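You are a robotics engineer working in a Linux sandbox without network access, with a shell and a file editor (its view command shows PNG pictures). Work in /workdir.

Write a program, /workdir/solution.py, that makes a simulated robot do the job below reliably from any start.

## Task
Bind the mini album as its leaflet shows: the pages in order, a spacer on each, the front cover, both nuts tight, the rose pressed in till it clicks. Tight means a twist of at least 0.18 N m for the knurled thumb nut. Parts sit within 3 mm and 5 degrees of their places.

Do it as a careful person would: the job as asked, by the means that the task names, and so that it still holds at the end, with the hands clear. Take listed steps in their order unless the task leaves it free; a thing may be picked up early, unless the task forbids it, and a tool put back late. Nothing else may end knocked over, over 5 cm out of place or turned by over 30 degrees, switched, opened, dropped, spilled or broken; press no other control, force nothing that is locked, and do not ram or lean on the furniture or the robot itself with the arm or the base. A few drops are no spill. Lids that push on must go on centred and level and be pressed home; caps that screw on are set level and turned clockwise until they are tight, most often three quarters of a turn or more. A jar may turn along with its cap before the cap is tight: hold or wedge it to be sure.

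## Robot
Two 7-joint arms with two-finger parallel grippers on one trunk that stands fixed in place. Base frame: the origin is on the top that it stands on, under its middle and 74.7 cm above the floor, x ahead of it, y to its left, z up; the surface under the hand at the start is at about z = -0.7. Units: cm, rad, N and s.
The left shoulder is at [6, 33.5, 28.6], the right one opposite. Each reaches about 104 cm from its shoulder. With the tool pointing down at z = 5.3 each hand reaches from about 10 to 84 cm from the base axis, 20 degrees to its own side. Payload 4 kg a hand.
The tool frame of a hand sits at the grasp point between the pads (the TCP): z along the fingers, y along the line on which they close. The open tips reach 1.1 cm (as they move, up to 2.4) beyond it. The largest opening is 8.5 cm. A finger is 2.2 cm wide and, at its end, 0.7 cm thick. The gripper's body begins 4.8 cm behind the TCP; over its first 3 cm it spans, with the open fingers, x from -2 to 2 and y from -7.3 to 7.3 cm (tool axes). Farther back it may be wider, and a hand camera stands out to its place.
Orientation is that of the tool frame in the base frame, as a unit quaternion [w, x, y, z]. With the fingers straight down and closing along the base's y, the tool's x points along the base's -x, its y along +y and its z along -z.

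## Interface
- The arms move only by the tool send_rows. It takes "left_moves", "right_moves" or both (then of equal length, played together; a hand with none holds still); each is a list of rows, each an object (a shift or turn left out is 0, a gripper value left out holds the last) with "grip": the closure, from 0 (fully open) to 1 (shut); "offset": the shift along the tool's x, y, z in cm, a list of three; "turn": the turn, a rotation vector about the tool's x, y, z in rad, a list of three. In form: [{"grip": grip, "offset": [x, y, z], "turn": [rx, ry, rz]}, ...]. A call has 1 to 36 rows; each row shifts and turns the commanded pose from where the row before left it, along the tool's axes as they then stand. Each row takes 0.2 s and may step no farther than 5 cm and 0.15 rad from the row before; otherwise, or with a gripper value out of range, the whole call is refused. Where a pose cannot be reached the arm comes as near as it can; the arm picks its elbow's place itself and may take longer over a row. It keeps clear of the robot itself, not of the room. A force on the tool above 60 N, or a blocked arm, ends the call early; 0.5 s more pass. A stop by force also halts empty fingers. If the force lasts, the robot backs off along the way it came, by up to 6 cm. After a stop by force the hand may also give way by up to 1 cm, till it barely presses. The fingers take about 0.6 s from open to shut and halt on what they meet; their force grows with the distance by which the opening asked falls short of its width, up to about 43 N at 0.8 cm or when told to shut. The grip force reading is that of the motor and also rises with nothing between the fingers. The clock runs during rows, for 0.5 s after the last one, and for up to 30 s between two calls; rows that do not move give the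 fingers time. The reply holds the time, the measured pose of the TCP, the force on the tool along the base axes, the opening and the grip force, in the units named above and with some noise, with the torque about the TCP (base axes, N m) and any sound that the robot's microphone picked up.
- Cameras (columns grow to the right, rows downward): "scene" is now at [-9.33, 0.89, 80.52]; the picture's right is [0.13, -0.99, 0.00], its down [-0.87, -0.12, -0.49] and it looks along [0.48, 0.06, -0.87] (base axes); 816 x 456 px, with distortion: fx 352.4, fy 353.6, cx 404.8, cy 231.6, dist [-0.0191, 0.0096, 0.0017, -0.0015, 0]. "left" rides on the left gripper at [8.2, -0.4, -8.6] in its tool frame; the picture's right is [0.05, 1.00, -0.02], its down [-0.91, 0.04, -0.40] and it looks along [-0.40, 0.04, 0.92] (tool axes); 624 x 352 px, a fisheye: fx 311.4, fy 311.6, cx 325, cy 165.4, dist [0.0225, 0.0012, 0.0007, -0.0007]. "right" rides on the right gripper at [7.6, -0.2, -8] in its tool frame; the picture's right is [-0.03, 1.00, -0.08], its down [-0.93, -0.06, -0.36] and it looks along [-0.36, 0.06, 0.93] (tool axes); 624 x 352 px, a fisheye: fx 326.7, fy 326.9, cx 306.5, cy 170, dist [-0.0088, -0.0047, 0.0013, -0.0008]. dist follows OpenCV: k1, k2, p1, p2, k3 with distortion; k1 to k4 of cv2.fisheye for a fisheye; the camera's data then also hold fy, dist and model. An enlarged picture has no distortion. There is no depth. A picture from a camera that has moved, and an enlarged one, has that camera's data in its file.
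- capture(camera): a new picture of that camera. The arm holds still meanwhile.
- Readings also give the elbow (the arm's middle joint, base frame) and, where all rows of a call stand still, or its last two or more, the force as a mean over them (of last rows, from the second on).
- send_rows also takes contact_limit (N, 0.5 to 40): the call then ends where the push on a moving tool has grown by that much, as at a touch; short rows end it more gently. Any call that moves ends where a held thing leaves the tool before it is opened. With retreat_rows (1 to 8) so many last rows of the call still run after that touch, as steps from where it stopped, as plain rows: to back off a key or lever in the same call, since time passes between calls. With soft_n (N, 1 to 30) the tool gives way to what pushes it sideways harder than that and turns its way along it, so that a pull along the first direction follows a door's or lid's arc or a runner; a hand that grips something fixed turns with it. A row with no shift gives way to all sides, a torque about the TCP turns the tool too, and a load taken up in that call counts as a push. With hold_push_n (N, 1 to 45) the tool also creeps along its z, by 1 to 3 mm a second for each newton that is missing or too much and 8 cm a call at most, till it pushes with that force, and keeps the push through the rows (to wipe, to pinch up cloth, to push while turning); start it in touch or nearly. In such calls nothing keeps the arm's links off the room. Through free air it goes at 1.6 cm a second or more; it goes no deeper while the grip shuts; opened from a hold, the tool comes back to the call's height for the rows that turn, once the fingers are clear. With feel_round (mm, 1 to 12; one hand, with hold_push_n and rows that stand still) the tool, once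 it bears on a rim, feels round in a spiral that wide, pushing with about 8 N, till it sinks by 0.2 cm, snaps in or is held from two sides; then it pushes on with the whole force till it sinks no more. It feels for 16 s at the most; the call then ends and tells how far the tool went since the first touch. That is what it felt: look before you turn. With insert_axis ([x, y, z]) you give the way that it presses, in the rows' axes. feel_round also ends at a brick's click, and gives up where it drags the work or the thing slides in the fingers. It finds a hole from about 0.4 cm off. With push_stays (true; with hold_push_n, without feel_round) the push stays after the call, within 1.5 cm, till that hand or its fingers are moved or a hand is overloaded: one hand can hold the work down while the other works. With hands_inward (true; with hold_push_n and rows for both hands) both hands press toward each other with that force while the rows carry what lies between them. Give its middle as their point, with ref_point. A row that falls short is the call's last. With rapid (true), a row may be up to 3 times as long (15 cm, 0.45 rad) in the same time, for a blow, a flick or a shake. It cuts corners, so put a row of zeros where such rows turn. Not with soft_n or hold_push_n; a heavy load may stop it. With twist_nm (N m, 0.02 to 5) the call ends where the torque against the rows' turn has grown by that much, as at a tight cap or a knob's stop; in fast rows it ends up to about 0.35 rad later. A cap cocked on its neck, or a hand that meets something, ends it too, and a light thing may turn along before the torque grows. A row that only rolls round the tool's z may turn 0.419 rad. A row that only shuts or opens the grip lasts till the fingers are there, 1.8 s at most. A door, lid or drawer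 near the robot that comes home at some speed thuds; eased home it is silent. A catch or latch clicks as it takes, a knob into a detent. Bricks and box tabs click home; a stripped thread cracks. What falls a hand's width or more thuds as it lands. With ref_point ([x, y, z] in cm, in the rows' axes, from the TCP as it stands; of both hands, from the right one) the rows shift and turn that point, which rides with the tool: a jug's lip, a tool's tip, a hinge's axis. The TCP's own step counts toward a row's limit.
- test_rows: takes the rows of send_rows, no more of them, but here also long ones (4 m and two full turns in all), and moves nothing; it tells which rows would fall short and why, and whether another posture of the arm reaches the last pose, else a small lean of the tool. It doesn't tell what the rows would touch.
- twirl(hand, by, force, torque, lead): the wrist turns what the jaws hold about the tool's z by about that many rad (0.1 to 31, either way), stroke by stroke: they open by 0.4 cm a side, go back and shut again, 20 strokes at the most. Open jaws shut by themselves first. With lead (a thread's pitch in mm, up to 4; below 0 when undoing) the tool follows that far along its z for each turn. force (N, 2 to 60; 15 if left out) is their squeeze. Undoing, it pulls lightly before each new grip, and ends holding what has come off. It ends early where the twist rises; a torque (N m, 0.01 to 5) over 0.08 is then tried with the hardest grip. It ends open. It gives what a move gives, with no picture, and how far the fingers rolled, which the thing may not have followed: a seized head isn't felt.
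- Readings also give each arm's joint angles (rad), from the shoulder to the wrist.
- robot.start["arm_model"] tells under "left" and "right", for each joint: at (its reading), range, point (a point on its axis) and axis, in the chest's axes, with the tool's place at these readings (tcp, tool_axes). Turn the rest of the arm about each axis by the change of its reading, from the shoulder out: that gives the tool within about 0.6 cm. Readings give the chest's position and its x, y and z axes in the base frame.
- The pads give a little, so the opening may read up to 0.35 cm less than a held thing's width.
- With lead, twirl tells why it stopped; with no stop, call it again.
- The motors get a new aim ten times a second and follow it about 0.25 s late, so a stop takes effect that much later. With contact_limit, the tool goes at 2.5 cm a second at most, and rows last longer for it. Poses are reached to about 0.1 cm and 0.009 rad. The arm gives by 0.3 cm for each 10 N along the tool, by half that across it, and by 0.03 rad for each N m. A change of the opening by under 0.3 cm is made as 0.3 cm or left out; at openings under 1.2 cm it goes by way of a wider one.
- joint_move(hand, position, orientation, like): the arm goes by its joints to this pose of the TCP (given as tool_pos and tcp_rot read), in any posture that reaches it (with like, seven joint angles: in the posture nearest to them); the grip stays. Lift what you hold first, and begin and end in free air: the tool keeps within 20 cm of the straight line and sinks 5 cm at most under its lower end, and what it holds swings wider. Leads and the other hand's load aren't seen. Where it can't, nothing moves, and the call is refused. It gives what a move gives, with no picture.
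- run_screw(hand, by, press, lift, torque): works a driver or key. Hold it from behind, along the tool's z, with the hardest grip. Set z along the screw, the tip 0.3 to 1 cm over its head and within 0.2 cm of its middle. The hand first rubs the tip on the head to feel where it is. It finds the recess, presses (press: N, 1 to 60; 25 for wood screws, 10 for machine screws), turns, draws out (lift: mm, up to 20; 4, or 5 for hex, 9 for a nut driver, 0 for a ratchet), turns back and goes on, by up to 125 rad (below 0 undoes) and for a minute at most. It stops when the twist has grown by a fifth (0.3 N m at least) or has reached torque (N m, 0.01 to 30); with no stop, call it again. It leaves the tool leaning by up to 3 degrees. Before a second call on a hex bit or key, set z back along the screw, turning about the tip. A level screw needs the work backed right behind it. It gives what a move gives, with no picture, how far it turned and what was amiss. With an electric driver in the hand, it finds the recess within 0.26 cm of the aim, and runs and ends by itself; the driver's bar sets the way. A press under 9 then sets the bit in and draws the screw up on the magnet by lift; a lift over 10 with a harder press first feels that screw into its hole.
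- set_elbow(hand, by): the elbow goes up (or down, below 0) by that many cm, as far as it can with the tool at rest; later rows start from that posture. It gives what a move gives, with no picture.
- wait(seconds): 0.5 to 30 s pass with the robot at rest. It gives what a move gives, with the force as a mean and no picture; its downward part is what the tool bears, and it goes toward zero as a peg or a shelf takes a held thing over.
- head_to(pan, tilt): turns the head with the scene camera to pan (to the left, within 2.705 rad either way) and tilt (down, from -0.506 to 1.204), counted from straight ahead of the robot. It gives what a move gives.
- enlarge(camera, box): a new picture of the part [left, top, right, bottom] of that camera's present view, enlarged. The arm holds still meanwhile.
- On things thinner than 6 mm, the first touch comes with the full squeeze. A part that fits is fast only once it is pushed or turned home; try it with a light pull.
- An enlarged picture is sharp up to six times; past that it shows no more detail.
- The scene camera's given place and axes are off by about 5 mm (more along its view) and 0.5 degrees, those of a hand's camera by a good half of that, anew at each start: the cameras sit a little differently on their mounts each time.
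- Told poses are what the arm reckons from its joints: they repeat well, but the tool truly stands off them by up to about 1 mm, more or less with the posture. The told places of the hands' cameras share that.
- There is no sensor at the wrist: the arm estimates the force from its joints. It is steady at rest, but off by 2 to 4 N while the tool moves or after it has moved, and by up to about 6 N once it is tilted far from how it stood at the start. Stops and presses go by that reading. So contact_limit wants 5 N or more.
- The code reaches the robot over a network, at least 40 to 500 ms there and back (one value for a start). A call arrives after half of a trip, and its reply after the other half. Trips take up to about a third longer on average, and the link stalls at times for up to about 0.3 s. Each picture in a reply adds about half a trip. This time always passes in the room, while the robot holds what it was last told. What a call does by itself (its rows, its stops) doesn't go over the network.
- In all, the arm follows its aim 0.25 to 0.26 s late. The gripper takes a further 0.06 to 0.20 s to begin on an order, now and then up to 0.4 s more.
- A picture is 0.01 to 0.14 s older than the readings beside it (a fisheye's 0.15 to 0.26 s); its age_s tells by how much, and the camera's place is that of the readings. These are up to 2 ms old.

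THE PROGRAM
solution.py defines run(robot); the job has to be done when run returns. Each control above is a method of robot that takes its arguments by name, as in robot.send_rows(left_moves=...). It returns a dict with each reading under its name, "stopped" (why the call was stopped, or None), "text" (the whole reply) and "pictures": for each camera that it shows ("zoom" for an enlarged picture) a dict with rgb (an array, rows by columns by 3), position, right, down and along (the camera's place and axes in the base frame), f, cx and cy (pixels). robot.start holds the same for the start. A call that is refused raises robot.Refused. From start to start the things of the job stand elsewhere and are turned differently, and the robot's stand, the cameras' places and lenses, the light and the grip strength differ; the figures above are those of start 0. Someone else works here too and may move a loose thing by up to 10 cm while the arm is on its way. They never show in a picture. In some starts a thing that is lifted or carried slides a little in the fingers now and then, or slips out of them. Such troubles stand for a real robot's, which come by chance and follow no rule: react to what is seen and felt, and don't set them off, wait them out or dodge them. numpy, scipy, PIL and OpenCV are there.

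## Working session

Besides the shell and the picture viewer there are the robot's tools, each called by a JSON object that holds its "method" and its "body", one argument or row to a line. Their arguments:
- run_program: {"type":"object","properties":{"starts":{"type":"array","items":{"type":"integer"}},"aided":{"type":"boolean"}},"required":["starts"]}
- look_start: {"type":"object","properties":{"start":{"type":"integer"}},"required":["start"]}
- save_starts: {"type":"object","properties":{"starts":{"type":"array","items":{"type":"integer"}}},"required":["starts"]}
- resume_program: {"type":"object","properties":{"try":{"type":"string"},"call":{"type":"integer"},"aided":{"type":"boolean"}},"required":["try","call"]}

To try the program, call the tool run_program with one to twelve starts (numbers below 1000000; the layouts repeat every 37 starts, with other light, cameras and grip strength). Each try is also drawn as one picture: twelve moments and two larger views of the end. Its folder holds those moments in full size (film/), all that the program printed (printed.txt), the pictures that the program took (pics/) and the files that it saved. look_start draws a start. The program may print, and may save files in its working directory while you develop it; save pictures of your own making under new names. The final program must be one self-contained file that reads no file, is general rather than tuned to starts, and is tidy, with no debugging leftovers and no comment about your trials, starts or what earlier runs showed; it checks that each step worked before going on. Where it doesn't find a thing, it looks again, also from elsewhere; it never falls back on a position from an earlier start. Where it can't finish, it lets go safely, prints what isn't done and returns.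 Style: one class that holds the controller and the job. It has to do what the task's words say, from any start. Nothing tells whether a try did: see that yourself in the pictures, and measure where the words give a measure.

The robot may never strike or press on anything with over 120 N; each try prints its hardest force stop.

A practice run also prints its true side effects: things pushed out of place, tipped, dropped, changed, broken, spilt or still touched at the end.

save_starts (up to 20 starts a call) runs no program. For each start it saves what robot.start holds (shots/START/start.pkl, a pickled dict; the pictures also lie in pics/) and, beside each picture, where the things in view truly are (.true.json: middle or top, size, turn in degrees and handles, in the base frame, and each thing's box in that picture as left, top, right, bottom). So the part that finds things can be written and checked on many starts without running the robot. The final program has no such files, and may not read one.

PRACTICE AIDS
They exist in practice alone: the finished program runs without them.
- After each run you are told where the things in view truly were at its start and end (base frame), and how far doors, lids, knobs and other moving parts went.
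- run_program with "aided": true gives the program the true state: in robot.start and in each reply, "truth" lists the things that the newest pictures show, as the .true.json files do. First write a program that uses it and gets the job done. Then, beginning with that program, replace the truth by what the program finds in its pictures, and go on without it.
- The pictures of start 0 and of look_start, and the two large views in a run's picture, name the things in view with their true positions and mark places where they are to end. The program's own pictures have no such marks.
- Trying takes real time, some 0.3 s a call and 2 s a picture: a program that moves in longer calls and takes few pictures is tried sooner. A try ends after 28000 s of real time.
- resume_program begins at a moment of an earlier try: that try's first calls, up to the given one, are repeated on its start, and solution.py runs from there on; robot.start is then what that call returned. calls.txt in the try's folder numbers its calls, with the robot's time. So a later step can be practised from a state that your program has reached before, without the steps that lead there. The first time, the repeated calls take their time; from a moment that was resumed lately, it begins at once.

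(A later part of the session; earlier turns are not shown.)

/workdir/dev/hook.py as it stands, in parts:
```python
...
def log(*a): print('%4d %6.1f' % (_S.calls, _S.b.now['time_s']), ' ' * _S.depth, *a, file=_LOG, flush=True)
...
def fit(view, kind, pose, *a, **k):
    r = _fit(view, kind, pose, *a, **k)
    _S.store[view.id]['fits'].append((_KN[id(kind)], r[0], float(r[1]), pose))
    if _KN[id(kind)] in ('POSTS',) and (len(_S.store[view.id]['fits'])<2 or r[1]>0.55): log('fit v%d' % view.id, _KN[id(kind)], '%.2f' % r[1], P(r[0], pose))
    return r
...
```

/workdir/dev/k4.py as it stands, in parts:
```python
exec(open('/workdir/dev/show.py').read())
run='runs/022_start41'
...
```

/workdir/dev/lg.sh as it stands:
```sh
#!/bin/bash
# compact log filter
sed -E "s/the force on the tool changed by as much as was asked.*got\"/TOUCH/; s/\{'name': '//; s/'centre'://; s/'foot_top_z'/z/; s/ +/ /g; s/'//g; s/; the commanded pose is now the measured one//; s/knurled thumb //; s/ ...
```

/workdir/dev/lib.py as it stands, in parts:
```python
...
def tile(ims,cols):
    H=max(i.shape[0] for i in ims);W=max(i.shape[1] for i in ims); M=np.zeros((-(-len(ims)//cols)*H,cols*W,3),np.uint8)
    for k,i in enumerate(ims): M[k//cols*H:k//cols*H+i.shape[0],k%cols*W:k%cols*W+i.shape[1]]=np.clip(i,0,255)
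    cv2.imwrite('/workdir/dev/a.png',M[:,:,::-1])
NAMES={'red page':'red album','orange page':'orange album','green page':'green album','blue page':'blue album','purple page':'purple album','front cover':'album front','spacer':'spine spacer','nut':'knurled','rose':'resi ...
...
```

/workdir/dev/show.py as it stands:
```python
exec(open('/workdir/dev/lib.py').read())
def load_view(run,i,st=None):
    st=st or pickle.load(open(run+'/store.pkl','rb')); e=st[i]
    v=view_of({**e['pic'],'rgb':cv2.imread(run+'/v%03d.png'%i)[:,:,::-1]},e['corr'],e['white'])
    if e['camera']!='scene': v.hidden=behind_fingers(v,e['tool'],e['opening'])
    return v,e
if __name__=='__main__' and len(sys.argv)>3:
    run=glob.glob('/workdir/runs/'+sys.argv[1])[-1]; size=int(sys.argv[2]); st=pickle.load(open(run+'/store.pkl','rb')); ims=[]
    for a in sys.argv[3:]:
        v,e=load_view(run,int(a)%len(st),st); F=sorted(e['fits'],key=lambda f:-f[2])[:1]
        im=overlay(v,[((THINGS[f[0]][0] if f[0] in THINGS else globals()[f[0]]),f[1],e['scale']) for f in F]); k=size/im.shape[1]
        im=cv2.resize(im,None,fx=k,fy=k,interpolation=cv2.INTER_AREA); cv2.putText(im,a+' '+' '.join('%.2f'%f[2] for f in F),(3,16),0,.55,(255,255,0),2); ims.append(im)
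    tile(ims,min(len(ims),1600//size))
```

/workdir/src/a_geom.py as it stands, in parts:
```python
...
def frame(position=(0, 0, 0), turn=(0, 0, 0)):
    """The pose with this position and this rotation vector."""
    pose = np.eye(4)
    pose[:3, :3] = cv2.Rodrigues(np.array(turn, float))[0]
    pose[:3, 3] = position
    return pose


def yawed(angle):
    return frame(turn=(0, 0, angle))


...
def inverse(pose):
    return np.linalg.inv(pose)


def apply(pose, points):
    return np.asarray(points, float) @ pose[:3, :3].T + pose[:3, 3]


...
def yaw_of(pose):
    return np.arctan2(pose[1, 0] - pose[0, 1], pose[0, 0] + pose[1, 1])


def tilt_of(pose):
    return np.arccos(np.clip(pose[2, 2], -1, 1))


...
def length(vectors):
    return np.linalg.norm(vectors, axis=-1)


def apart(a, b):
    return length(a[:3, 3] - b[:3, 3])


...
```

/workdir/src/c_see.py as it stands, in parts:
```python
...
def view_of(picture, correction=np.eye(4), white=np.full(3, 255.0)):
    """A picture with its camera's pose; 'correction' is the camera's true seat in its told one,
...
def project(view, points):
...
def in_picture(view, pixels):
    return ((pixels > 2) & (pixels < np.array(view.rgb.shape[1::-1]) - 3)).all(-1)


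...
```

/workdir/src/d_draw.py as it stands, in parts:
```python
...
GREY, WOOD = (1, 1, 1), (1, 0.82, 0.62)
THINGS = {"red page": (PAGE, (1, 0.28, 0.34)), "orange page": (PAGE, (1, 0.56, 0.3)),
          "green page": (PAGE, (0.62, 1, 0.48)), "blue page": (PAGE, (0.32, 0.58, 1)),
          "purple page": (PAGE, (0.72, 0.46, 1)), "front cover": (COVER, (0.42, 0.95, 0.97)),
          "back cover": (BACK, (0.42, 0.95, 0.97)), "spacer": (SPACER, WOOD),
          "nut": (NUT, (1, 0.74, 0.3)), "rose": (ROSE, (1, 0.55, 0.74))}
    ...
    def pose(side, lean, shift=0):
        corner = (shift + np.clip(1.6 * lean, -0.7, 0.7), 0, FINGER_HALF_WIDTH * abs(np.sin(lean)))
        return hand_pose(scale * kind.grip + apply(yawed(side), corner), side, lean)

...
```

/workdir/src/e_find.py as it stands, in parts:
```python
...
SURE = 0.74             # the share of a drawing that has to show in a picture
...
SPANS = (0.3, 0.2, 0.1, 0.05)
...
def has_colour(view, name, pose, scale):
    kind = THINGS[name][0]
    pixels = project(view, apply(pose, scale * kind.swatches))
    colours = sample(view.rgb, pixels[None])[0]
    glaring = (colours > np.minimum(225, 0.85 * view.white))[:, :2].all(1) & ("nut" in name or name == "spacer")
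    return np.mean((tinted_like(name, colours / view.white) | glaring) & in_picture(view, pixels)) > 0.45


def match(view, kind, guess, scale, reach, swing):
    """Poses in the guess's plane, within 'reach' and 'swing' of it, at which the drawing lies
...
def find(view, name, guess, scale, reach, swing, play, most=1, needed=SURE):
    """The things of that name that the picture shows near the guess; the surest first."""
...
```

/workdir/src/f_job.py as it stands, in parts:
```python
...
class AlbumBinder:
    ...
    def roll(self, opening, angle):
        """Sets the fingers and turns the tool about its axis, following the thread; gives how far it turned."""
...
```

```bash
cd /workdir && sed -n '/FORCED drop of nut/,$p' runs/024_start41/log.txt | bash dev/lg.sh 210 | head -32; echo; sed -n '/FORCED drop of spacer 0.46/,$p' runs/024_start39/log.txt | bash dev/lg.sh 200 | head -14; cat dev/lib.py
```

```text
 684 989.8 FORCED drop of nut 0.09 [0.43 -38.53 9.81] [-0.083 0.055 -0.044]
 686 992.3 TROUBLE in thread the nut has slipped out of the fingers
 692 1004.0 look_at v165 front cover [0.96] [0. -0. 0.13] [0.036 -0.002 -0.001] | album: [0. -0. 5.7] [0.036 -0.002 -0.001]
 696 1007.9 FORCED search v168 [(nut, 0.98), (nut, 0.93)] [([0.3, -38.9, 0.1], 0)]
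 696 1007.9 plan 2 right cost 3.8 side 0.00 lean 0.00 shift 0.0 turn 1.57 [0.53 -43.4 1.7 ] [-0.002 -0.004 -0.002]
 700 1021.6 look_at v169 nut [0.86, 0.45, 0.43] [-0.27 -0.82 -0.78] [0.001 0.001 -0.001] | album: [0.26 -44.22 0.91] [-0.001 -0.002 -0.003] 
 704 1026.0 look_at v170 nut [0.93] [-0.02 0.01 -0.05] [0. 0.002 -0. ] | album: [0.24 -44.21 0.86] [-0.001 0. -0.003]
 706 1029.0 lower 1.20 short 0.00 [-2.2, -3.0, 1.2] err [0.029 -0.032 0.015]
 707 1030.2 shut 2.47 43.7 [-2.3, -2.9, 1.3]
 709 1036.4 FORCED drop of nut 0.83 [2.22 -2.02 9.83] [-0.007 0.004 1.34 ]
 711 1039.0 TROUBLE in thread the nut has slipped out of the fingers
 717 1044.8 look_at v171 front cover [0.95] [0.03 -0.02 0.4 ] [0.068 0.042 -0.002] | album: [0.03 -0.02 5.97] [0.068 0.042 -0.002]
 717 1044.8 plan 1 right cost 20.5 side 1.57 lean 0.30 shift -0.0 turn 0.00 [0.03 -0.02 5.97] [0.068 0.042 -0.002]
 722 1050.9 look_at v172 front cover [0.99, 0.38] [-0.04 -0.01 -0.01] [0.002 0. 0. ] | album: [-0.01 -0.03 5.96] [0.07 0.043 -0.002] 
 771 1137.4 swing off [-0.303 0.009 -0.307 -0.007 0.003 0. 0.001]
 775 1142.6 TROUBLE in whereabouts no front cover is to be seen within reach
 781 1155.3 look_at v188 front cover [0.95] [0.01 -0.07 0.38] [0.067 0.04 -0.002] | album: [0.01 -0.07 5.95] [0.067 0.04 -0.002]
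 781 1155.3 plan 1 left cost 34.2 side 1.57 lean 0.30 shift -0.0 turn 0.00 [0.01 -0.07 5.95] [0.067 0.04 -0.002]
 785 1160.9 look_at v189 front cover [0.98, 0.46, 0.39] [0.02 0.06 0.03] [0.002 0.003 -0. ] | album: [0.03 -0.01 5.98] [0.069 0.043 -0.002] 
 834 1247.0 swing off [-0.361 0.014 -0.37 -0.014 0.009 0.005 -0.009]
 838 1252.2 TROUBLE in whereabouts no front cover is to be seen within reach
 844 1264.8 look_at v205 front cover [0.94] [0.01 -0.06 0.39] [0.066 0.041 -0.002] | album: [0.01 -0.06 5.96] [0.066 0.041 -0.002]
 844 1264.8 plan 1 right cost 39.4 side 1.57 lean 0.30 shift -0.0 turn 0.00 [0.1 -0.06 5.88] [0.066 0.041 -0.002]
 849 1276.8 look_at v206 front cover [0.98, 0.47, 0.39] [-0.08 0.05 0.07] [0.004 0.002 -0. ] | album: [0.02 -0.02 5.96] [0.071 0.043 -0.002] 
 898 1362.7 swing off [-0.352 0.01 -0.361 -0.011 0.01 0. -0.01 ]
 902 1368.1 TROUBLE in whereabouts no front cover is to be seen within reach
 908 1380.6 look_at v222 front cover [0.95] [0.01 -0.05 0.4 ] [0.067 0.04 -0.001] | album: [0.01 -0.05 5.97] [0.067 0.04 -0.001]
 908 1380.6 plan 1 left cost 43.7 side 1.57 lean 0.30 shift -0.0 turn 0.00 [0.01 -0.05 5.97] [0.067 0.04 -0.001]
 912 1386.4 look_at v223 front cover [1.0, 0.47, 0.39] [0.01 0.01 0.03] [0.002 0.004 -0.001] | album: [0.02 -0.05 5.99] [0.069 0.044 -0.002] 
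 961 1470.8 swing off [-0.291 0.007 -0.291 -0.007 0. -0.002 -0.002]
 965 1475.9 TROUBLE in whereabouts no front cover is to be seen within reach
 971 1488.6 look_at v239 front cover [0.96] [0.03 -0.05 0.4 ] [0.067 0.04 -0.001] | album: [0.03 -0.05 5.97] [0.067 0.04 -0.001]

 479 788.3 FORCED drop of spacer 0.46 [12.06 -17.9 9.61] [-0.022 0.004 0.05 ]
 481 791.2 TROUBLE in thread the spacer has slipped out of the fingers
 486 796.8 FORCED search v115 [(spacer, 0.99), (spacer, 0.78)] [([12.0, -17.6, 0.5], 24)]
 486 796.8 plan NONE [(spacer, [44.92 -13.68 -0.57] [0.28 -0.069 -0.127]), (spacer, [30.6 9.05 0.86] [-0.008 0.074 -1.745])]
 488 796.8 FORCED search v117 [(spacer, 0.74)] [([12.0, -17.6, 0.5], 24)]
 488 796.8 plan NONE [(spacer, [30.31 7.19 0.71] [0.045 0.043 1.376])]
 491 796.8 FORCED search v120 [(spacer, 1.00), (spacer, 0.76)] [([12.0, -17.6, 0.5], 24)]
 491 796.8 plan 2 right cost 2.1 side 3.14 lean 0.00 shift -0.0 turn 0.00 [11.13 -23.08 2.72] [-0.012 0.023 0.05 ]
 495 818.2 look_at v121 spacer [0.63, 0.5, 0.47] None | album: None 
 499 822.3 FORCED search v124 [(spacer, 1.00)] [([12.0, -17.6, 0.5], 24)]
 499 822.3 plan 1 right cost 6.4 side 0.00 lean 0.00 shift 0.0 turn 0.00 [7.53 -48.95 0.54] [-0. -0.009 0.097]
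 503 835.8 look_at v125 spacer [1.0, 0.42] [-0.49 0.08 0.06] [-0.006 0.009 -0.008] | album: [7.04 -48.92 0.59] [-0.006 -0. 0.088] 
 507 840.5 look_at v126 spacer [1.0] [0.01 -0. -0.04] [0.009 0.002 -0. ] | album: [7.05 -48.92 0.55] [0.002 0.002 0.088]
 509 844.0 lower 1.20 short 0.00 [1.7, 1.0, -0.1] err [-0.043 -0.008 0.016]
import sys,time,glob; sys.path.insert(0,'/workdir/dev')
from cam import truth,start,pickle,matframe
exec(''.join(open(f).read() for f in sorted(glob.glob('/workdir/src/[a-z]_*.py'))))
np.set_printoptions(precision=3,suppress=True,linewidth=170)
def true_album(s):
    c,R,sc=matframe(s%37); M=frame(c); M[:3,:3]=R; return M@frame((-1.85*sc,0,0.3)),sc
def tile(ims,cols):
    H=max(i.shape[0] for i in ims);W=max(i.shape[1] for i in ims); M=np.zeros((-(-len(ims)//cols)*H,cols*W,3),np.uint8)
    for k,i in enumerate(ims): M[k//cols*H:k//cols*H+i.shape[0],k%cols*W:k%cols*W+i.shape[1]]=np.clip(i,0,255)
    cv2.imwrite('/workdir/dev/a.png',M[:,:,::-1])
NAMES={'red page':'red album','orange page':'orange album','green page':'green album','blue page':'blue album','purple page':'purple album','front cover':'album front','spacer':'spine spacer','nut':'knurled','rose':'resin'}
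def true_poses(s,name,T=None):
    kind=THINGS[name][0]; sc=matframe(s%37)[2]; out=[]
    for t in (T or truth(s%37)):
        if t['name'].startswith(NAMES[name]):
            c=np.array(t['centre'],float); c[2]=t['foot_top_z'][0]+kind.thickness*sc
            out.append(frame(c,(0,0,np.radians(t['yaw']+90)))@frame(-sc*kind.middle))
    return out
def overlay(view,items,k=1):
    im=cv2.resize(np.clip(view.rgb,0,255).astype(np.uint8),None,fx=k,fy=k)
    for kind,pose,sc in items:
        e=drawn_edges(view,kind,pose,sc)
        for p in project(view,apply(pose,e[:,:3])):
            if np.abs(p).max()<5000: cv2.circle(im,tuple(np.round(((p+.5)*k-.5)*16).astype(int).tolist()),16,(255,0,255),-1,cv2.LINE_AA,4)
    return im
```

```bash
cd /workdir && cat > dev/m1.py <<'E'
exec(open('/workdir/dev/show.py').read().split("if __name__")[0])
ims=[]
for a in sys.argv[2:]:
    r,i=a.split(':'); run=glob.glob('/workdir/runs/'+r)[-1]
    im=cv2.imread(run+'/v%03d.png'%int(i))[:,:,::-1].copy(); k=int(sys.argv[1])/im.shape[1]
    im=cv2.resize(im,None,fx=k,fy=k,interpolation=cv2.INTER_AREA); cv2.putText(im,a,(3,16),0,.55,(255,255,0),2); ims.append(im)
tile(ims,min(len(ims),1600//int(sys.argv[1])))
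E
python3 - <<'E'
import pickle
st=pickle.load(open('/workdir/runs/024_start44/store.pkl','rb'))
print([(i,e['camera'],e['call']) for i,e in enumerate(st) if 675<e['call']<695])
E
```

```text
[(157, 'scene', 684), (158, 'scene', 685), (159, 'scene', 686), (160, 'scene', 687), (161, 'right', 692)]
```

```bash
cd /workdir && python3 dev/m1.py 400 024_start44:157 024_start47:47 024_start51:46 024_start41:50 024_start41:171 024_start39:121 024_start39:35 024_start44:46 024_start60:58 024_start47:48 024_start51:47 024_start44:123
```

```text
(no output)
```

View /workdir/dev/a.png

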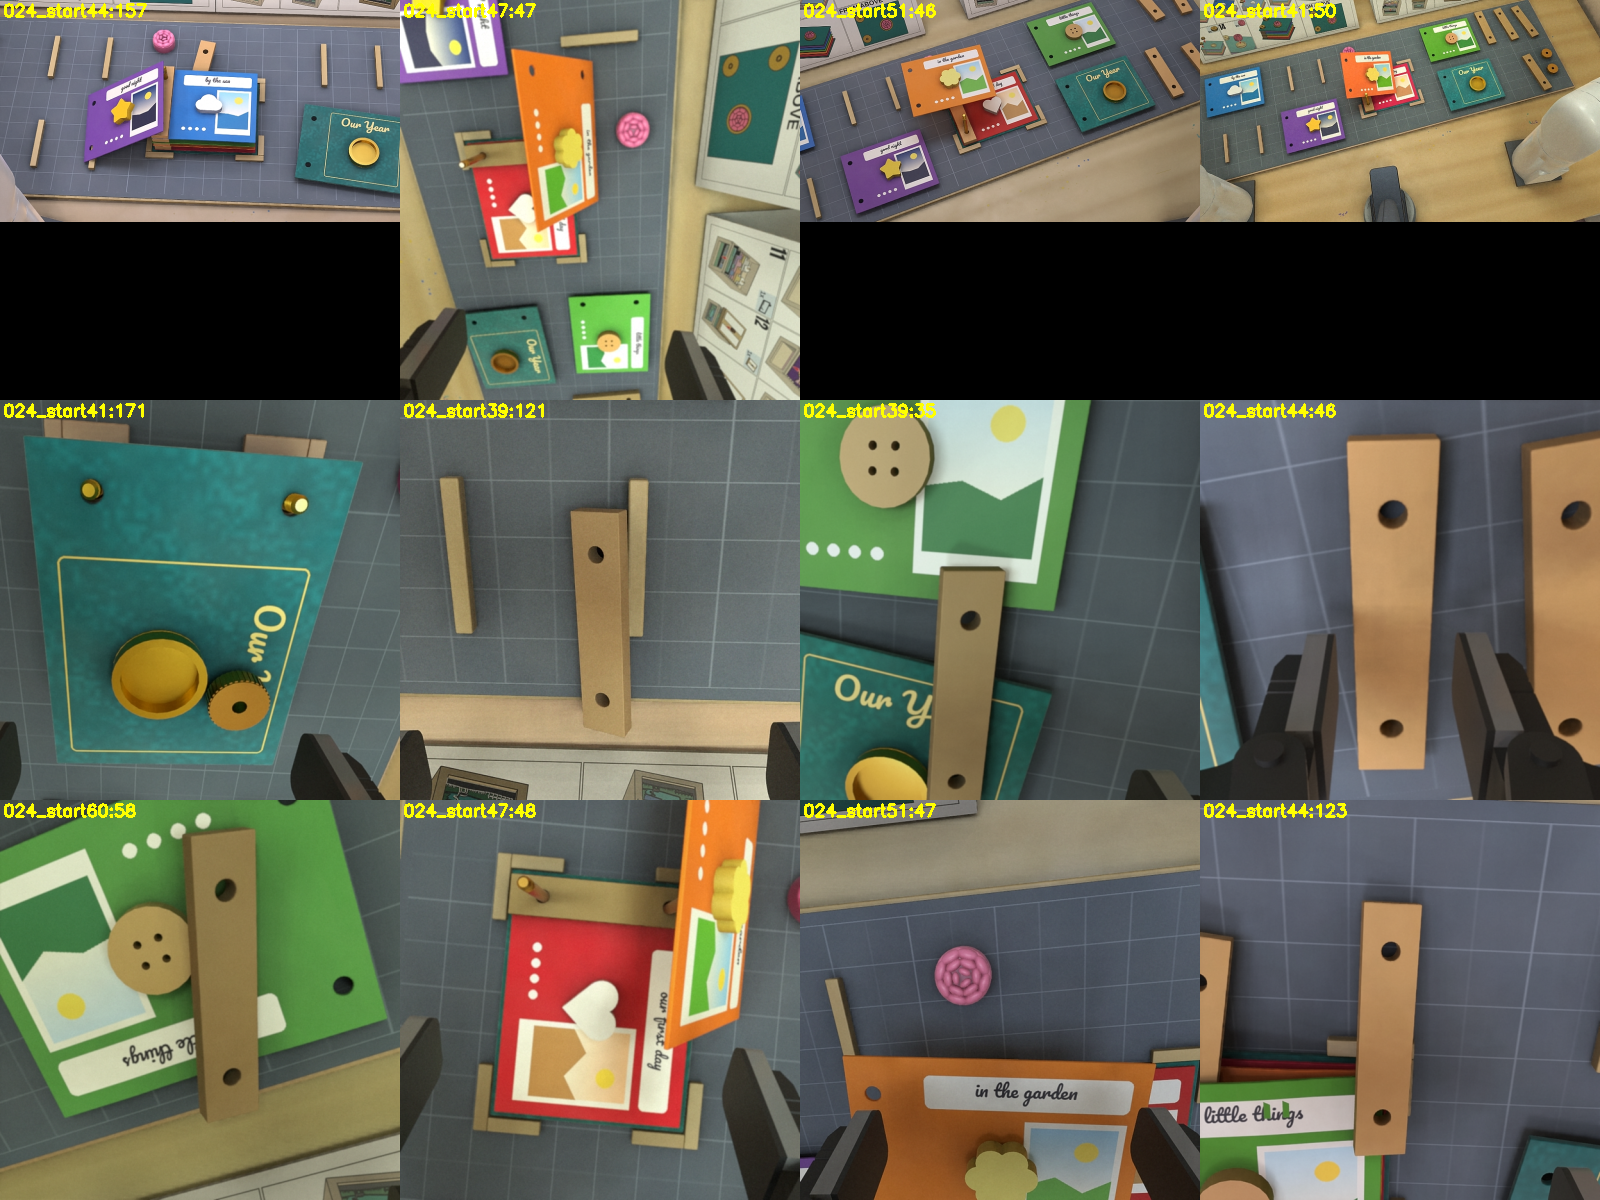

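```bash
cd /workdir && cp -r src dev/src_bak4 && nproc && python3 -c "import cv2;print(cv2.__version__)" && cat > dev/t9.py <<'E'
exec(open('/workdir/dev/show.py').read().split("if __name__")[0])
# collect views in which a page/cover/spacer lies askew and wholly in view
cases=[]
for run in sorted(glob.glob('/workdir/runs/02[0-9]_*')):
    try: st=pickle.load(open(run+'/store.pkl','rb'))
    except Exception: continue
    seen={}
    for i,e in enumerate(st):
        if not e['albums'] or not e['truth']: continue
        A=e['albums']['right']; v=None
        for t in e['truth']:
            name=[n for n,k in NAMES.items() if t['name'].startswith(k)]
            if not name or name[0] in('nut','rose'): continue
            name=name[0]; c=np.array(t['centre']); l=apply(inverse(A),c)
            home=length(l[:2]-e['scale']*THINGS[name][0].middle[:2])<0.7
            if home or (t['tilt']<4 and l[2]<1.8): continue
            if e['tool'] is not None and e['opening']<5 and length(e['tool'][:3,3]-c)<6: continue
            if v is None: v=view_of({**e['pic'],'rgb':cv2.imread(run+'/v%03d.png'%i)},e['corr'])
            r=3.5
            if not in_picture(v,project(v,c+np.array([[r,0,0],[-r,0,0],[0,r,0],[0,-r,0]]))).all(): continue
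            key=(name,tuple(np.round(c/1.5)),e['camera']=='scene')
            if any(apart(v.pose,p)<2 and abs(np.log(v.focal[0]/f))<0.2 for p,f in seen.get(key,[])) or len(seen.get(key,[]))>=3: continue
            seen.setdefault(key,[]).append((v.pose,v.focal[0]))
            cases.append((run,i,name,c,t['tilt'],l))
pickle.dump(cases,open('/workdir/dev/askew.pkl','wb'))
from collections import Counter
print(len(cases),Counter((c[0][-11:],c[2],c[4]) for c in cases))
E
python3 dev/t9.py
```

```text
2
4.12.0
124 Counter({('022_start47', 'front cover', 15): 7, ('024_start44', 'spacer', 18): 7, ('024_start44', 'spacer', 17): 6, ('024_start44', 'spacer', 15): 6, ('024_start39', 'spacer', 20): 5, ('024_start41', 'orange page', 36): 5, ('024_start44', 'purple page', 34): 5, ('024_start47', 'orange page', 59): 5, ('024_start51', 'orange page', 1): 5, ('/021_start3', 'green page', 32): 4, ('022_start51', 'spacer', 11): 4, ('024_start60', 'spacer', 23): 4, ('020_start75', 'spacer', 1): 3, ('022_start41', 'front cover', 12): 3, ('022_start60', 'front cover', 17): 3, ('024_start39', 'red page', 6): 3, ('024_start39', 'spacer', 24): 3, ('024_start41', 'spacer', 5): 3, ('024_start44', 'spacer', 13): 3, ('024_start47', 'red page', 5): 3, ('024_start60', 'red page', 4): 3, ('024_start60', 'spacer', 7): 3, ('024_start60', 'green page', 7): 3, ('024_start60', 'spacer', 24): 3, ('024_start60', 'spacer', 20): 3, ('020_start75', 'spacer', 0): 2, ('020_start83', 'spacer', 0): 2, ('022_start41', 'spacer', 7): 2, ('022_start47', 'blue page', 14): 2, ('024_start39', 'spacer', 9): 2, ('024_start39', 'spacer', 26): 2, ('024_start41', 'green page', 9): 2, ('024_start44', 'spacer', 12): 2, ('020_start75', 'red page', 1): 1, ('020_start83', 'spacer', 1): 1, ('022_start47', 'front cover', 13): 1,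 ('024_start44', 'spacer', 16): 1, ('024_start44', 'spacer', 4): 1, ('024_start60', 'spacer', 21): 1})
```

```bash
cd /workdir && cat > dev/t10.py <<'E'
exec(open('/workdir/dev/show.py').read().split("if __name__")[0])
cases=pickle.load(open('/workdir/dev/askew.pkl','rb'))
WIDE=(0.8,0.6,0.4,*SPANS); LOOSE=(4,4,0.5,0.3)
def m0(view,name,guess,scale,reach): return find(view,name,guess,scale,reach,np.pi,(1,1,0.05,0.1),1 if THINGS[name][0].card else 2,0)
def m1(view,name,guess,scale,reach):
    kind=THINGS[name][0]
    return [fit(view,kind,s.pose,scale,LOOSE,WIDE) if s.share<0.9 else s for s in find(view,name,guess,scale,reach,np.pi,LOOSE,1 if kind.card else 2,0)]
def m2(view,name,guess,scale,reach):
    kind=THINGS[name][0]; out=[]
    for s in m0(view,name,guess,scale,reach):
        best=s
        mid=apply(s.pose,scale*kind.middle); sight=view.pose[:3,3]-mid
        for tilt,rise,side in [(0,r,0) for r in (0,2,4,6.5)]+[(t,r,a) for t,r in ((0.35,1.3),(0.65,3),(0.95,4)) for a in np.arange(8)*np.pi/4]:
            if best.share>0.9: break
            plane=frame(mid+rise*sight/sight[2],tilt*yawed(side+yaw_of(s.pose))[:3,0])@yawed(yaw_of(s.pose))@frame(-scale*kind.middle)
            for p in islice((p for p in match(view,kind,plane,scale,3,np.pi) if has_colour(view,name,p,scale)),1):
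                f=fit(view,kind,p,scale,LOOSE,WIDE[1:])
                if f.share>best.share: best=f
        out.append(best)
    return out
exec(open('/workdir/dev/t10x.py').read())
st={}
sel=eval(sys.argv[2]) if len(sys.argv)>2 else range(len(cases))
bad={m:[] for m in sys.argv[1].split(',')}
for k in sel:
    run,i,name,c,tilt,l=cases[k]; rng=np.random.default_rng(k)
    if run not in st: st={run:pickle.load(open(run+'/store.pkl','rb'))}
    v,e=load_view(run,i,st[run]); kind=THINGS[name][0]; sc=e['scale']; A=e['albums']['right']
    z=A[2,3]+sc*(kind.thickness-0.3+0.7*kind.card); eye=v.pose[:3,3]; p=eye+(c-eye)*(z-eye[2])/(c[2]-eye[2])
    guess=frame(p+(*rng.uniform(-1,1,2),0),(0,0,yaw_of(A)))@frame(-sc*kind.middle); row=[]; anybad=False
    for m in bad:
        t0=time.time(); F=globals()[m](v,name,guess,sc,8 if e['camera']=='scene' else 3)
        d=lambda s: length(apply(s.pose,sc*(kind.middle+(0,0,0.3 if kind.card else -0.4)))-c)
        F=sorted(F,key=lambda s:(d(s)>3,-s.share))
        ok=bool(F) and F[0].share>=SURE and d(F[0])<(2.2 if e['camera']=='scene' else 0.6) and (e['camera']=='scene' or abs(np.degrees(tilt_of(F[0].pose))-tilt)<5)
        if not ok: bad[m].append(k)
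        row.append('%s %s %.0fs'%('ok ' if ok else 'BAD','%.2f d%.1f t%.0f'%(F[0].share,d(F[0]),np.degrees(tilt_of(F[0].pose))) if F else '-',time.time()-t0))
    if len(sys.argv)>2 and (not ok or len(sys.argv)>3): print(k,run[-11:],i,e['camera'][0],name,tilt,'|',' | '.join(row),flush=True)
for m in bad: print(m,len(bad[m]),bad[m])
E
touch dev/t10x.py; time python3 dev/t10.py m0,m1
```

```text
m0 79 [0, 1, 2, 3, 4, 5, 6, 7, 8, 9, 10, 11, 12, 14, 16, 17, 19, 25, 26, 27, 30, 31, 38, 39, 40, 41, 42, 45, 46, 48, 49, 50, 51, 52, 53, 54, 60, 61, 62, 63, 64, 65, 66, 69, 70, 71, 74, 75, 76, 77, 78, 79, 80, 82, 84, 85, 86, 87, 88, 89, 90, 94, 95, 96, 97, 98, 99, 100, 101, 102, 103, 107, 108, 110, 117, 118, 119, 122, 123]
m1 58 [0, 1, 2, 3, 4, 5, 6, 7, 8, 9, 10, 12, 16, 17, 19, 25, 26, 27, 30, 31, 41, 42, 48, 49, 51, 52, 53, 61, 62, 63, 64, 65, 66, 69, 71, 74, 76, 77, 78, 79, 80, 82, 84, 86, 87, 88, 89, 90, 94, 95, 96, 97, 98, 99, 101, 102, 103, 109]
real	2m18.428s
user	2m16.903s
sys	0m0.223s
```

```bash
cd /workdir && (python3 dev/t10.py m1,m2 "[0, 1, 2, 3, 4, 5, 6, 7, 8, 9, 10, 12, 16, 17, 19, 25, 26, 27, 30, 31, 41, 42, 48, 49, 51, 52, 53, 61,62,63,64]" > /tmp/a.txt & python3 dev/t10.py m1,m2 "[65, 66, 69, 71, 74, 76, 77, 78, 79, 80, 82, 84, 86, 87, 88, 89, 90, 94, 95, 96, 97, 98, 99, 101, 102, 103, 109]" > /tmp/b.txt; wait); cat /tmp/a.txt /tmp/b.txt | grep -v '^m1' | sed 's/_start/:/; s/BAD//g'
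```

```text
0 020:75 147 l spacer 0 |  - 0s |  - 0s
1 020:75 148 l spacer 0 |  - 0s |  - 0s
2 020:75 148 l spacer 1 |  - 0s |  - 0s
3 020:75 170 r red page 1 |  - 0s |  - 0s
4 020:75 170 r spacer 1 |  - 0s |  - 0s
5 020:75 170 r spacer 1 |  - 0s |  - 0s
6 020:83 137 r spacer 0 |  - 0s |  - 0s
7 020:83 137 r spacer 0 |  - 0s |  - 0s
8 020:83 137 r spacer 1 |  - 0s |  - 0s
26 022:47 156 l front cover 15 |  0.62 d0.2 t15 1s |  0.63 d0.2 t15 18s
27 022:47 158 l front cover 15 |  0.61 d0.2 t15 1s |  0.61 d0.2 t15 17s
30 022:51 55 l spacer 11 |  - 0s |  - 0s
31 022:51 57 l spacer 11 |  0.68 d3.8 t2 0s |  0.88 d3.5 t72 9s
41 024:39 39 r spacer 20 |  0.58 d0.6 t16 0s |  0.78 d0.2 t3 9s
42 024:39 56 l spacer 20 |  0.73 d0.6 t17 0s |  0.85 d0.6 t16 9s
48 024:39 135 l spacer 26 |  - 0s |  - 0s
49 024:39 137 l spacer 26 |  - 0s |  - 0s
51 024:41 50 s orange page 36 |  0.74 d1.2 t46 1s |  0.69 d5.1 t1 17s
62 024:44 61 r spacer 15 |  0.26 d4.2 t28 0s |  0.55 d5.5 t66 5s
63 024:44 63 r spacer 15 |  0.32 d3.8 t32 0s |  0.69 d4.8 t1 9s
64 024:44 70 r spacer 15 |  0.38 d2.6 t18 0s |  0.74 d4.6 t73 9s
m2 21 [0, 1, 2, 3, 4, 5, 6, 7, 8, 26, 27, 30, 31, 41, 42, 48, 49, 51, 62, 63, 64]
65 024:44 71 r spacer 18 |  - 0s |  - 0s
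66 024:44 73 r spacer 18 |  - 0s |  - 0s
71 024:44 94 l spacer 18 |  0.31 d3.5 t34 0s |  0.50 d3.7 t23 4s
76 024:44 111 r spacer 15 |  0.30 d2.7 t27 0s |  0.55 d1.2 t66 5s
77 024:44 113 r spacer 16 |  - 0s |  - 0s
78 024:44 115 r spacer 15 |  - 0s |  - 0s
79 024:44 116 r spacer 15 |  0.46 d1.0 t5 0s |  0.73 d5.8 t75 9s
82 024:44 121 s spacer 12 |  0.64 d3.1 t31 1s |  0.74 d2.4 t53 10s
84 024:44 122 s spacer 12 |  0.74 d7.0 t10 0s |  0.99 d7.8 t12 5s
86 024:44 157 s purple page 34 |  0.52 d3.4 t9 1s |  0.64 d3.2 t26 18s
87 024:44 158 s purple page 34 |  0.59 d5.6 t14 1s |  0.67 d2.3 t27 18s
89 024:44 162 l purple page 34 |  0.32 d1.4 t10 1s |  0.45 d3.3 t37 16s
90 024:44 163 l purple page 34 |  - 1s |  - 1s
94 024:47 42 s orange page 59 |  - 1s |  - 1s
95 024:47 43 s orange page 59 |  0.50 d5.1 t0 1s |  0.48 d5.6 t2 14s
96 024:47 46 l orange page 59 |  0.50 d3.1 t4 1s |  0.49 d3.1 t5 16s
97 024:47 47 l orange page 59 |  0.33 d4.9 t13 1s |  0.47 d1.4 t42 17s
98 024:47 56 l orange page 59 |  - 0s |  - 0s
m2 18 [65, 66, 71, 76, 77, 78, 79, 82, 84, 86, 87, 89, 90, 94, 95, 96, 97, 98]
```

```bash
cd /workdir && cat > dev/t10x.py <<'E'
def outlined(view, name, scale):
    kind = THINGS[name][0]
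    colours = cv2.GaussianBlur(view.rgb, (0, 0), 1) / view.white
    tint=THINGS[name][1]
    rivals=[o for k,o in THINGS.values()]+[GREY]
    tints = colours / (colours.max(-1, keepdims=True) + 1e-6)
    mask = length(tints - tint) <= np.minimum(0.35, length(tints[..., None, :] - rivals).min(-1))
    patches = cv2.findContours(cv2.medianBlur(mask.astype(np.uint8), 3), cv2.RETR_EXTERNAL, cv2.CHAIN_APPROX_SIMPLE)[0]
    model = scale * (kind.middle + [(*(kind.half * signs), 0) for signs in ((1, 1), (1, -1), (-1, -1), (-1, 1))])
    for hull in sorted(map(cv2.convexHull, patches), key=cv2.contourArea)[:-3:-1]:
        points = cv2.approxPolyDP(hull, 2, True)[:, 0]
        if len(points) < 4: continue
        corners = (max(map(np.array, combinations(points, 4)), key=cv2.contourArea) - view.centre) / view.focal
        for shift in range(4):
            _, turns, places, _ = cv2.solvePnPGeneric(model, np.roll(corners, shift, 0), np.eye(3), None, flags=cv2.SOLVEPNP_IPPE)
            for turn, place in zip(turns, places):
                yield view.pose @ frame(place.ravel(), turn.ravel())
def m3(view,name,guess,scale,reach):
    kind=THINGS[name][0]
    if not kind.card: return []
    starts=[p for p in outlined(view,name,scale) if tilt_of(p)<1.3 and abs((p-guess)[2,3]-3)<15 and has_colour(view,name,p,scale)]
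    return [fit(view,kind,p,scale,LOOSE,WIDE[1:]) for p in starts]
E
python3 dev/t10.py m0,m3 "[k for k,c in enumerate(cases) if c[2]!='spacer' and k>8]" all | sed 's/_start/:/; s/ page//; s/front //' | awk '{print}' | cut -c1-100
```

```text
9 /021:3 42 s green 32 | BAD 0.69 d4.2 t18 1s | BAD 0.43 d1.7 t71 1s
10 /021:3 48 r green 32 | BAD 0.39 d3.7 t1 1s | ok  0.97 d0.3 t32 0s
11 /021:3 49 r green 32 | BAD 0.35 d2.9 t2 1s | BAD 0.73 d1.0 t39 1s
12 /021:3 50 l green 32 | BAD 0.23 d2.1 t3 1s | BAD 0.29 d2.4 t66 1s
15 022:41 170 s cover 12 | ok  0.92 d0.9 t11 1s | ok  0.95 d0.9 t11 1s
16 022:41 205 l cover 12 | BAD 0.37 d3.4 t17 1s | ok  0.97 d0.1 t12 1s
17 022:41 206 l cover 12 | BAD 0.39 d3.0 t7 1s | BAD 0.39 d0.6 t25 1s
18 022:47 81 s blue 14 | ok  1.00 d1.6 t14 1s | ok  1.00 d1.7 t14 0s
19 022:47 82 l blue 14 | BAD 0.56 d0.6 t10 1s | ok  0.99 d0.4 t14 1s
20 022:47 116 s cover 15 | ok  0.85 d1.2 t16 1s | ok  0.88 d1.5 t16 1s
21 022:47 117 l cover 15 | ok  0.87 d0.1 t16 1s | ok  0.88 d0.1 t16 1s
22 022:47 118 l cover 15 | ok  0.92 d0.1 t16 1s | BAD 0.28 d0.5 t37 2s
23 022:47 135 s cover 13 | ok  0.82 d1.7 t13 1s | ok  0.82 d1.7 t13 1s
24 022:47 146 s cover 15 | ok  0.81 d1.3 t15 1s | ok  0.79 d1.7 t15 0s
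25 022:47 152 r cover 15 | BAD 0.56 d1.0 t8 1s | ok  0.79 d0.2 t15 1s
26 022:47 156 l cover 15 | BAD 0.63 d0.2 t15 1s | BAD 0.64 d0.2 t15 1s
27 022:47 158 l cover 15 | BAD 0.61 d0.2 t15 1s | BAD 0.61 d0.2 t15 1s
32 022:60 113 s cover 17 | ok  0.94 d0.9 t17 1s | BAD - 0s
33 022:60 114 l cover 17 | ok  0.92 d0.2 t17 1s | BAD 0.22 d7.0 t60 1s
34 022:60 115 l cover 17 | ok  0.80 d0.1 t17 1s | BAD 0.36 d0.6 t41 2s
35 024:39 21 s red 6 | ok  1.00 d0.5 t7 1s | ok  1.00 d0.5 t7 1s
36 024:39 22 s red 6 | ok  0.99 d0.5 t7 1s | ok  0.99 d0.5 t7 1s
37 024:39 23 l red 6 | ok  0.99 d0.4 t7 1s | ok  0.99 d0.4 t7 1s
50 024:41 49 s orange 36 | BAD 0.68 d5.3 t1 1s | ok  1.00 d1.1 t37 1s
51 024:41 50 s orange 36 | BAD 0.69 d5.1 t1 1s | ok  1.00 d1.1 t37 0s
52 024:41 51 r orange 36 | BAD 0.56 d6.0 t3 1s | ok  1.00 d0.5 t36 1s
53 024:41 56 r orange 36 | BAD 0.66 d6.1 t0 1s | ok  1.00 d0.5 t36 1s
54 024:41 57 r orange 36 | BAD 0.71 d6.1 t0 1s | ok  1.00 d0.4 t36 1s
55 024:41 93 s green 9 | ok  1.00 d1.2 t9 1s | ok  1.00 d1.2 t9 1s
56 024:41 94 r green 9 | ok  1.00 d0.5 t9 1s | ok  1.00 d0.5 t10 1s
86 024:44 157 s purple 34 | BAD 0.53 d6.7 t4 1s | ok  1.00 d1.3 t34 1s
87 024:44 158 s purple 34 | BAD 0.51 d6.3 t7 1s | ok  0.98 d1.3 t34 1s
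88 024:44 161 r purple 34 | BAD 0.35 d1.4 t12 1s | ok  1.00 d0.3 t34 1s
89 024:44 162 l purple 34 | BAD 0.37 d1.3 t16 1s | ok  0.99 d0.4 t34 1s
90 024:44 163 l purple 34 | BAD - 0s | BAD 0.51 d2.3 t29 1s
91 024:47 22 s red 5 | ok  0.99 d1.2 t5 1s | ok  1.00 d1.2 t5 1s
92 024:47 23 s red 5 | ok  0.99 d1.3 t5 1s | ok  1.00 d1.3 t4 1s
93 024:47 24 r red 5 | ok  1.00 d0.3 t4 1s | ok  1.00 d0.3 t4 1s
94 024:47 42 s orange 59 | BAD - 1s | BAD 0.73 d4.2 t57 1s
95 024:47 43 s orange 59 | BAD 0.48 d5.6 t2 1s | BAD - 0s
96 024:47 46 l orange 59 | BAD 0.46 d3.3 t4 1s | BAD 0.31 d2.2 t42 1s
97 024:47 47 l orange 59 | BAD 0.33 d4.9 t13 1s | ok  0.99 d0.4 t59 1s
98 024:47 56 l orange 59 | BAD - 0s | BAD 0.42 d31.6 t46 1s
99 024:51 46 s orange 1 | BAD 0.74 d8.4 t9 1s | BAD 0.21 d8.2 t51 0s
100 024:51 49 s orange 1 | BAD 0.83 d8.4 t9 1s | BAD 0.22 d3.5 t32 1s
101 024:51 52 l orange 1 | BAD 0.47 d9.4 t2 1s | ok  0.99 d0.1 t1 1s
102 024:51 53 l orange 1 | BAD 0.39 d6.6 t6 1s | ok  1.00 d0.1 t1 0s
103 024:51 55 l orange 1 | BAD 0.47 d11.6 t1 1s | BAD 0.71 d0.3 t3 1s
104 024:60 21 s red 4 | ok  1.00 d0.9 t4 1s | ok  1.00 d0.9 t4 0s
105 024:60 22 s red 4 | ok  1.00 d0.8 t4 1s | ok  1.00 d0.8 t4 1s
106 024:60 23 l red 4 | ok  0.99 d0.2 t4 1s | ok  0.98 d0.2 t4 1s
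112 024:60 93 s green 7 | ok  0.90 d1.0 t7 1s | ok  0.90 d1.0 t7 1s
114 024:60 94 s green 7 | ok  0.90 d0.9 t7 1s | ok  0.90 d0.9 t7 0s
116 024:60 95 l green 7 | ok  0.89 d0.3 t7 0s | ok  0.90 d0.3 t7 1s
m0 30 [9, 10, 11, 12, 16, 17, 19, 25, 26, 27, 50, 51, 52, 53, 54, 86, 87, 88, 89, 90, 94, 95, 96, 97
m3 18 [9, 11, 12, 17, 22, 26, 27, 32, 33, 34, 90, 94, 95, 96, 98, 99, 100, 103]
```

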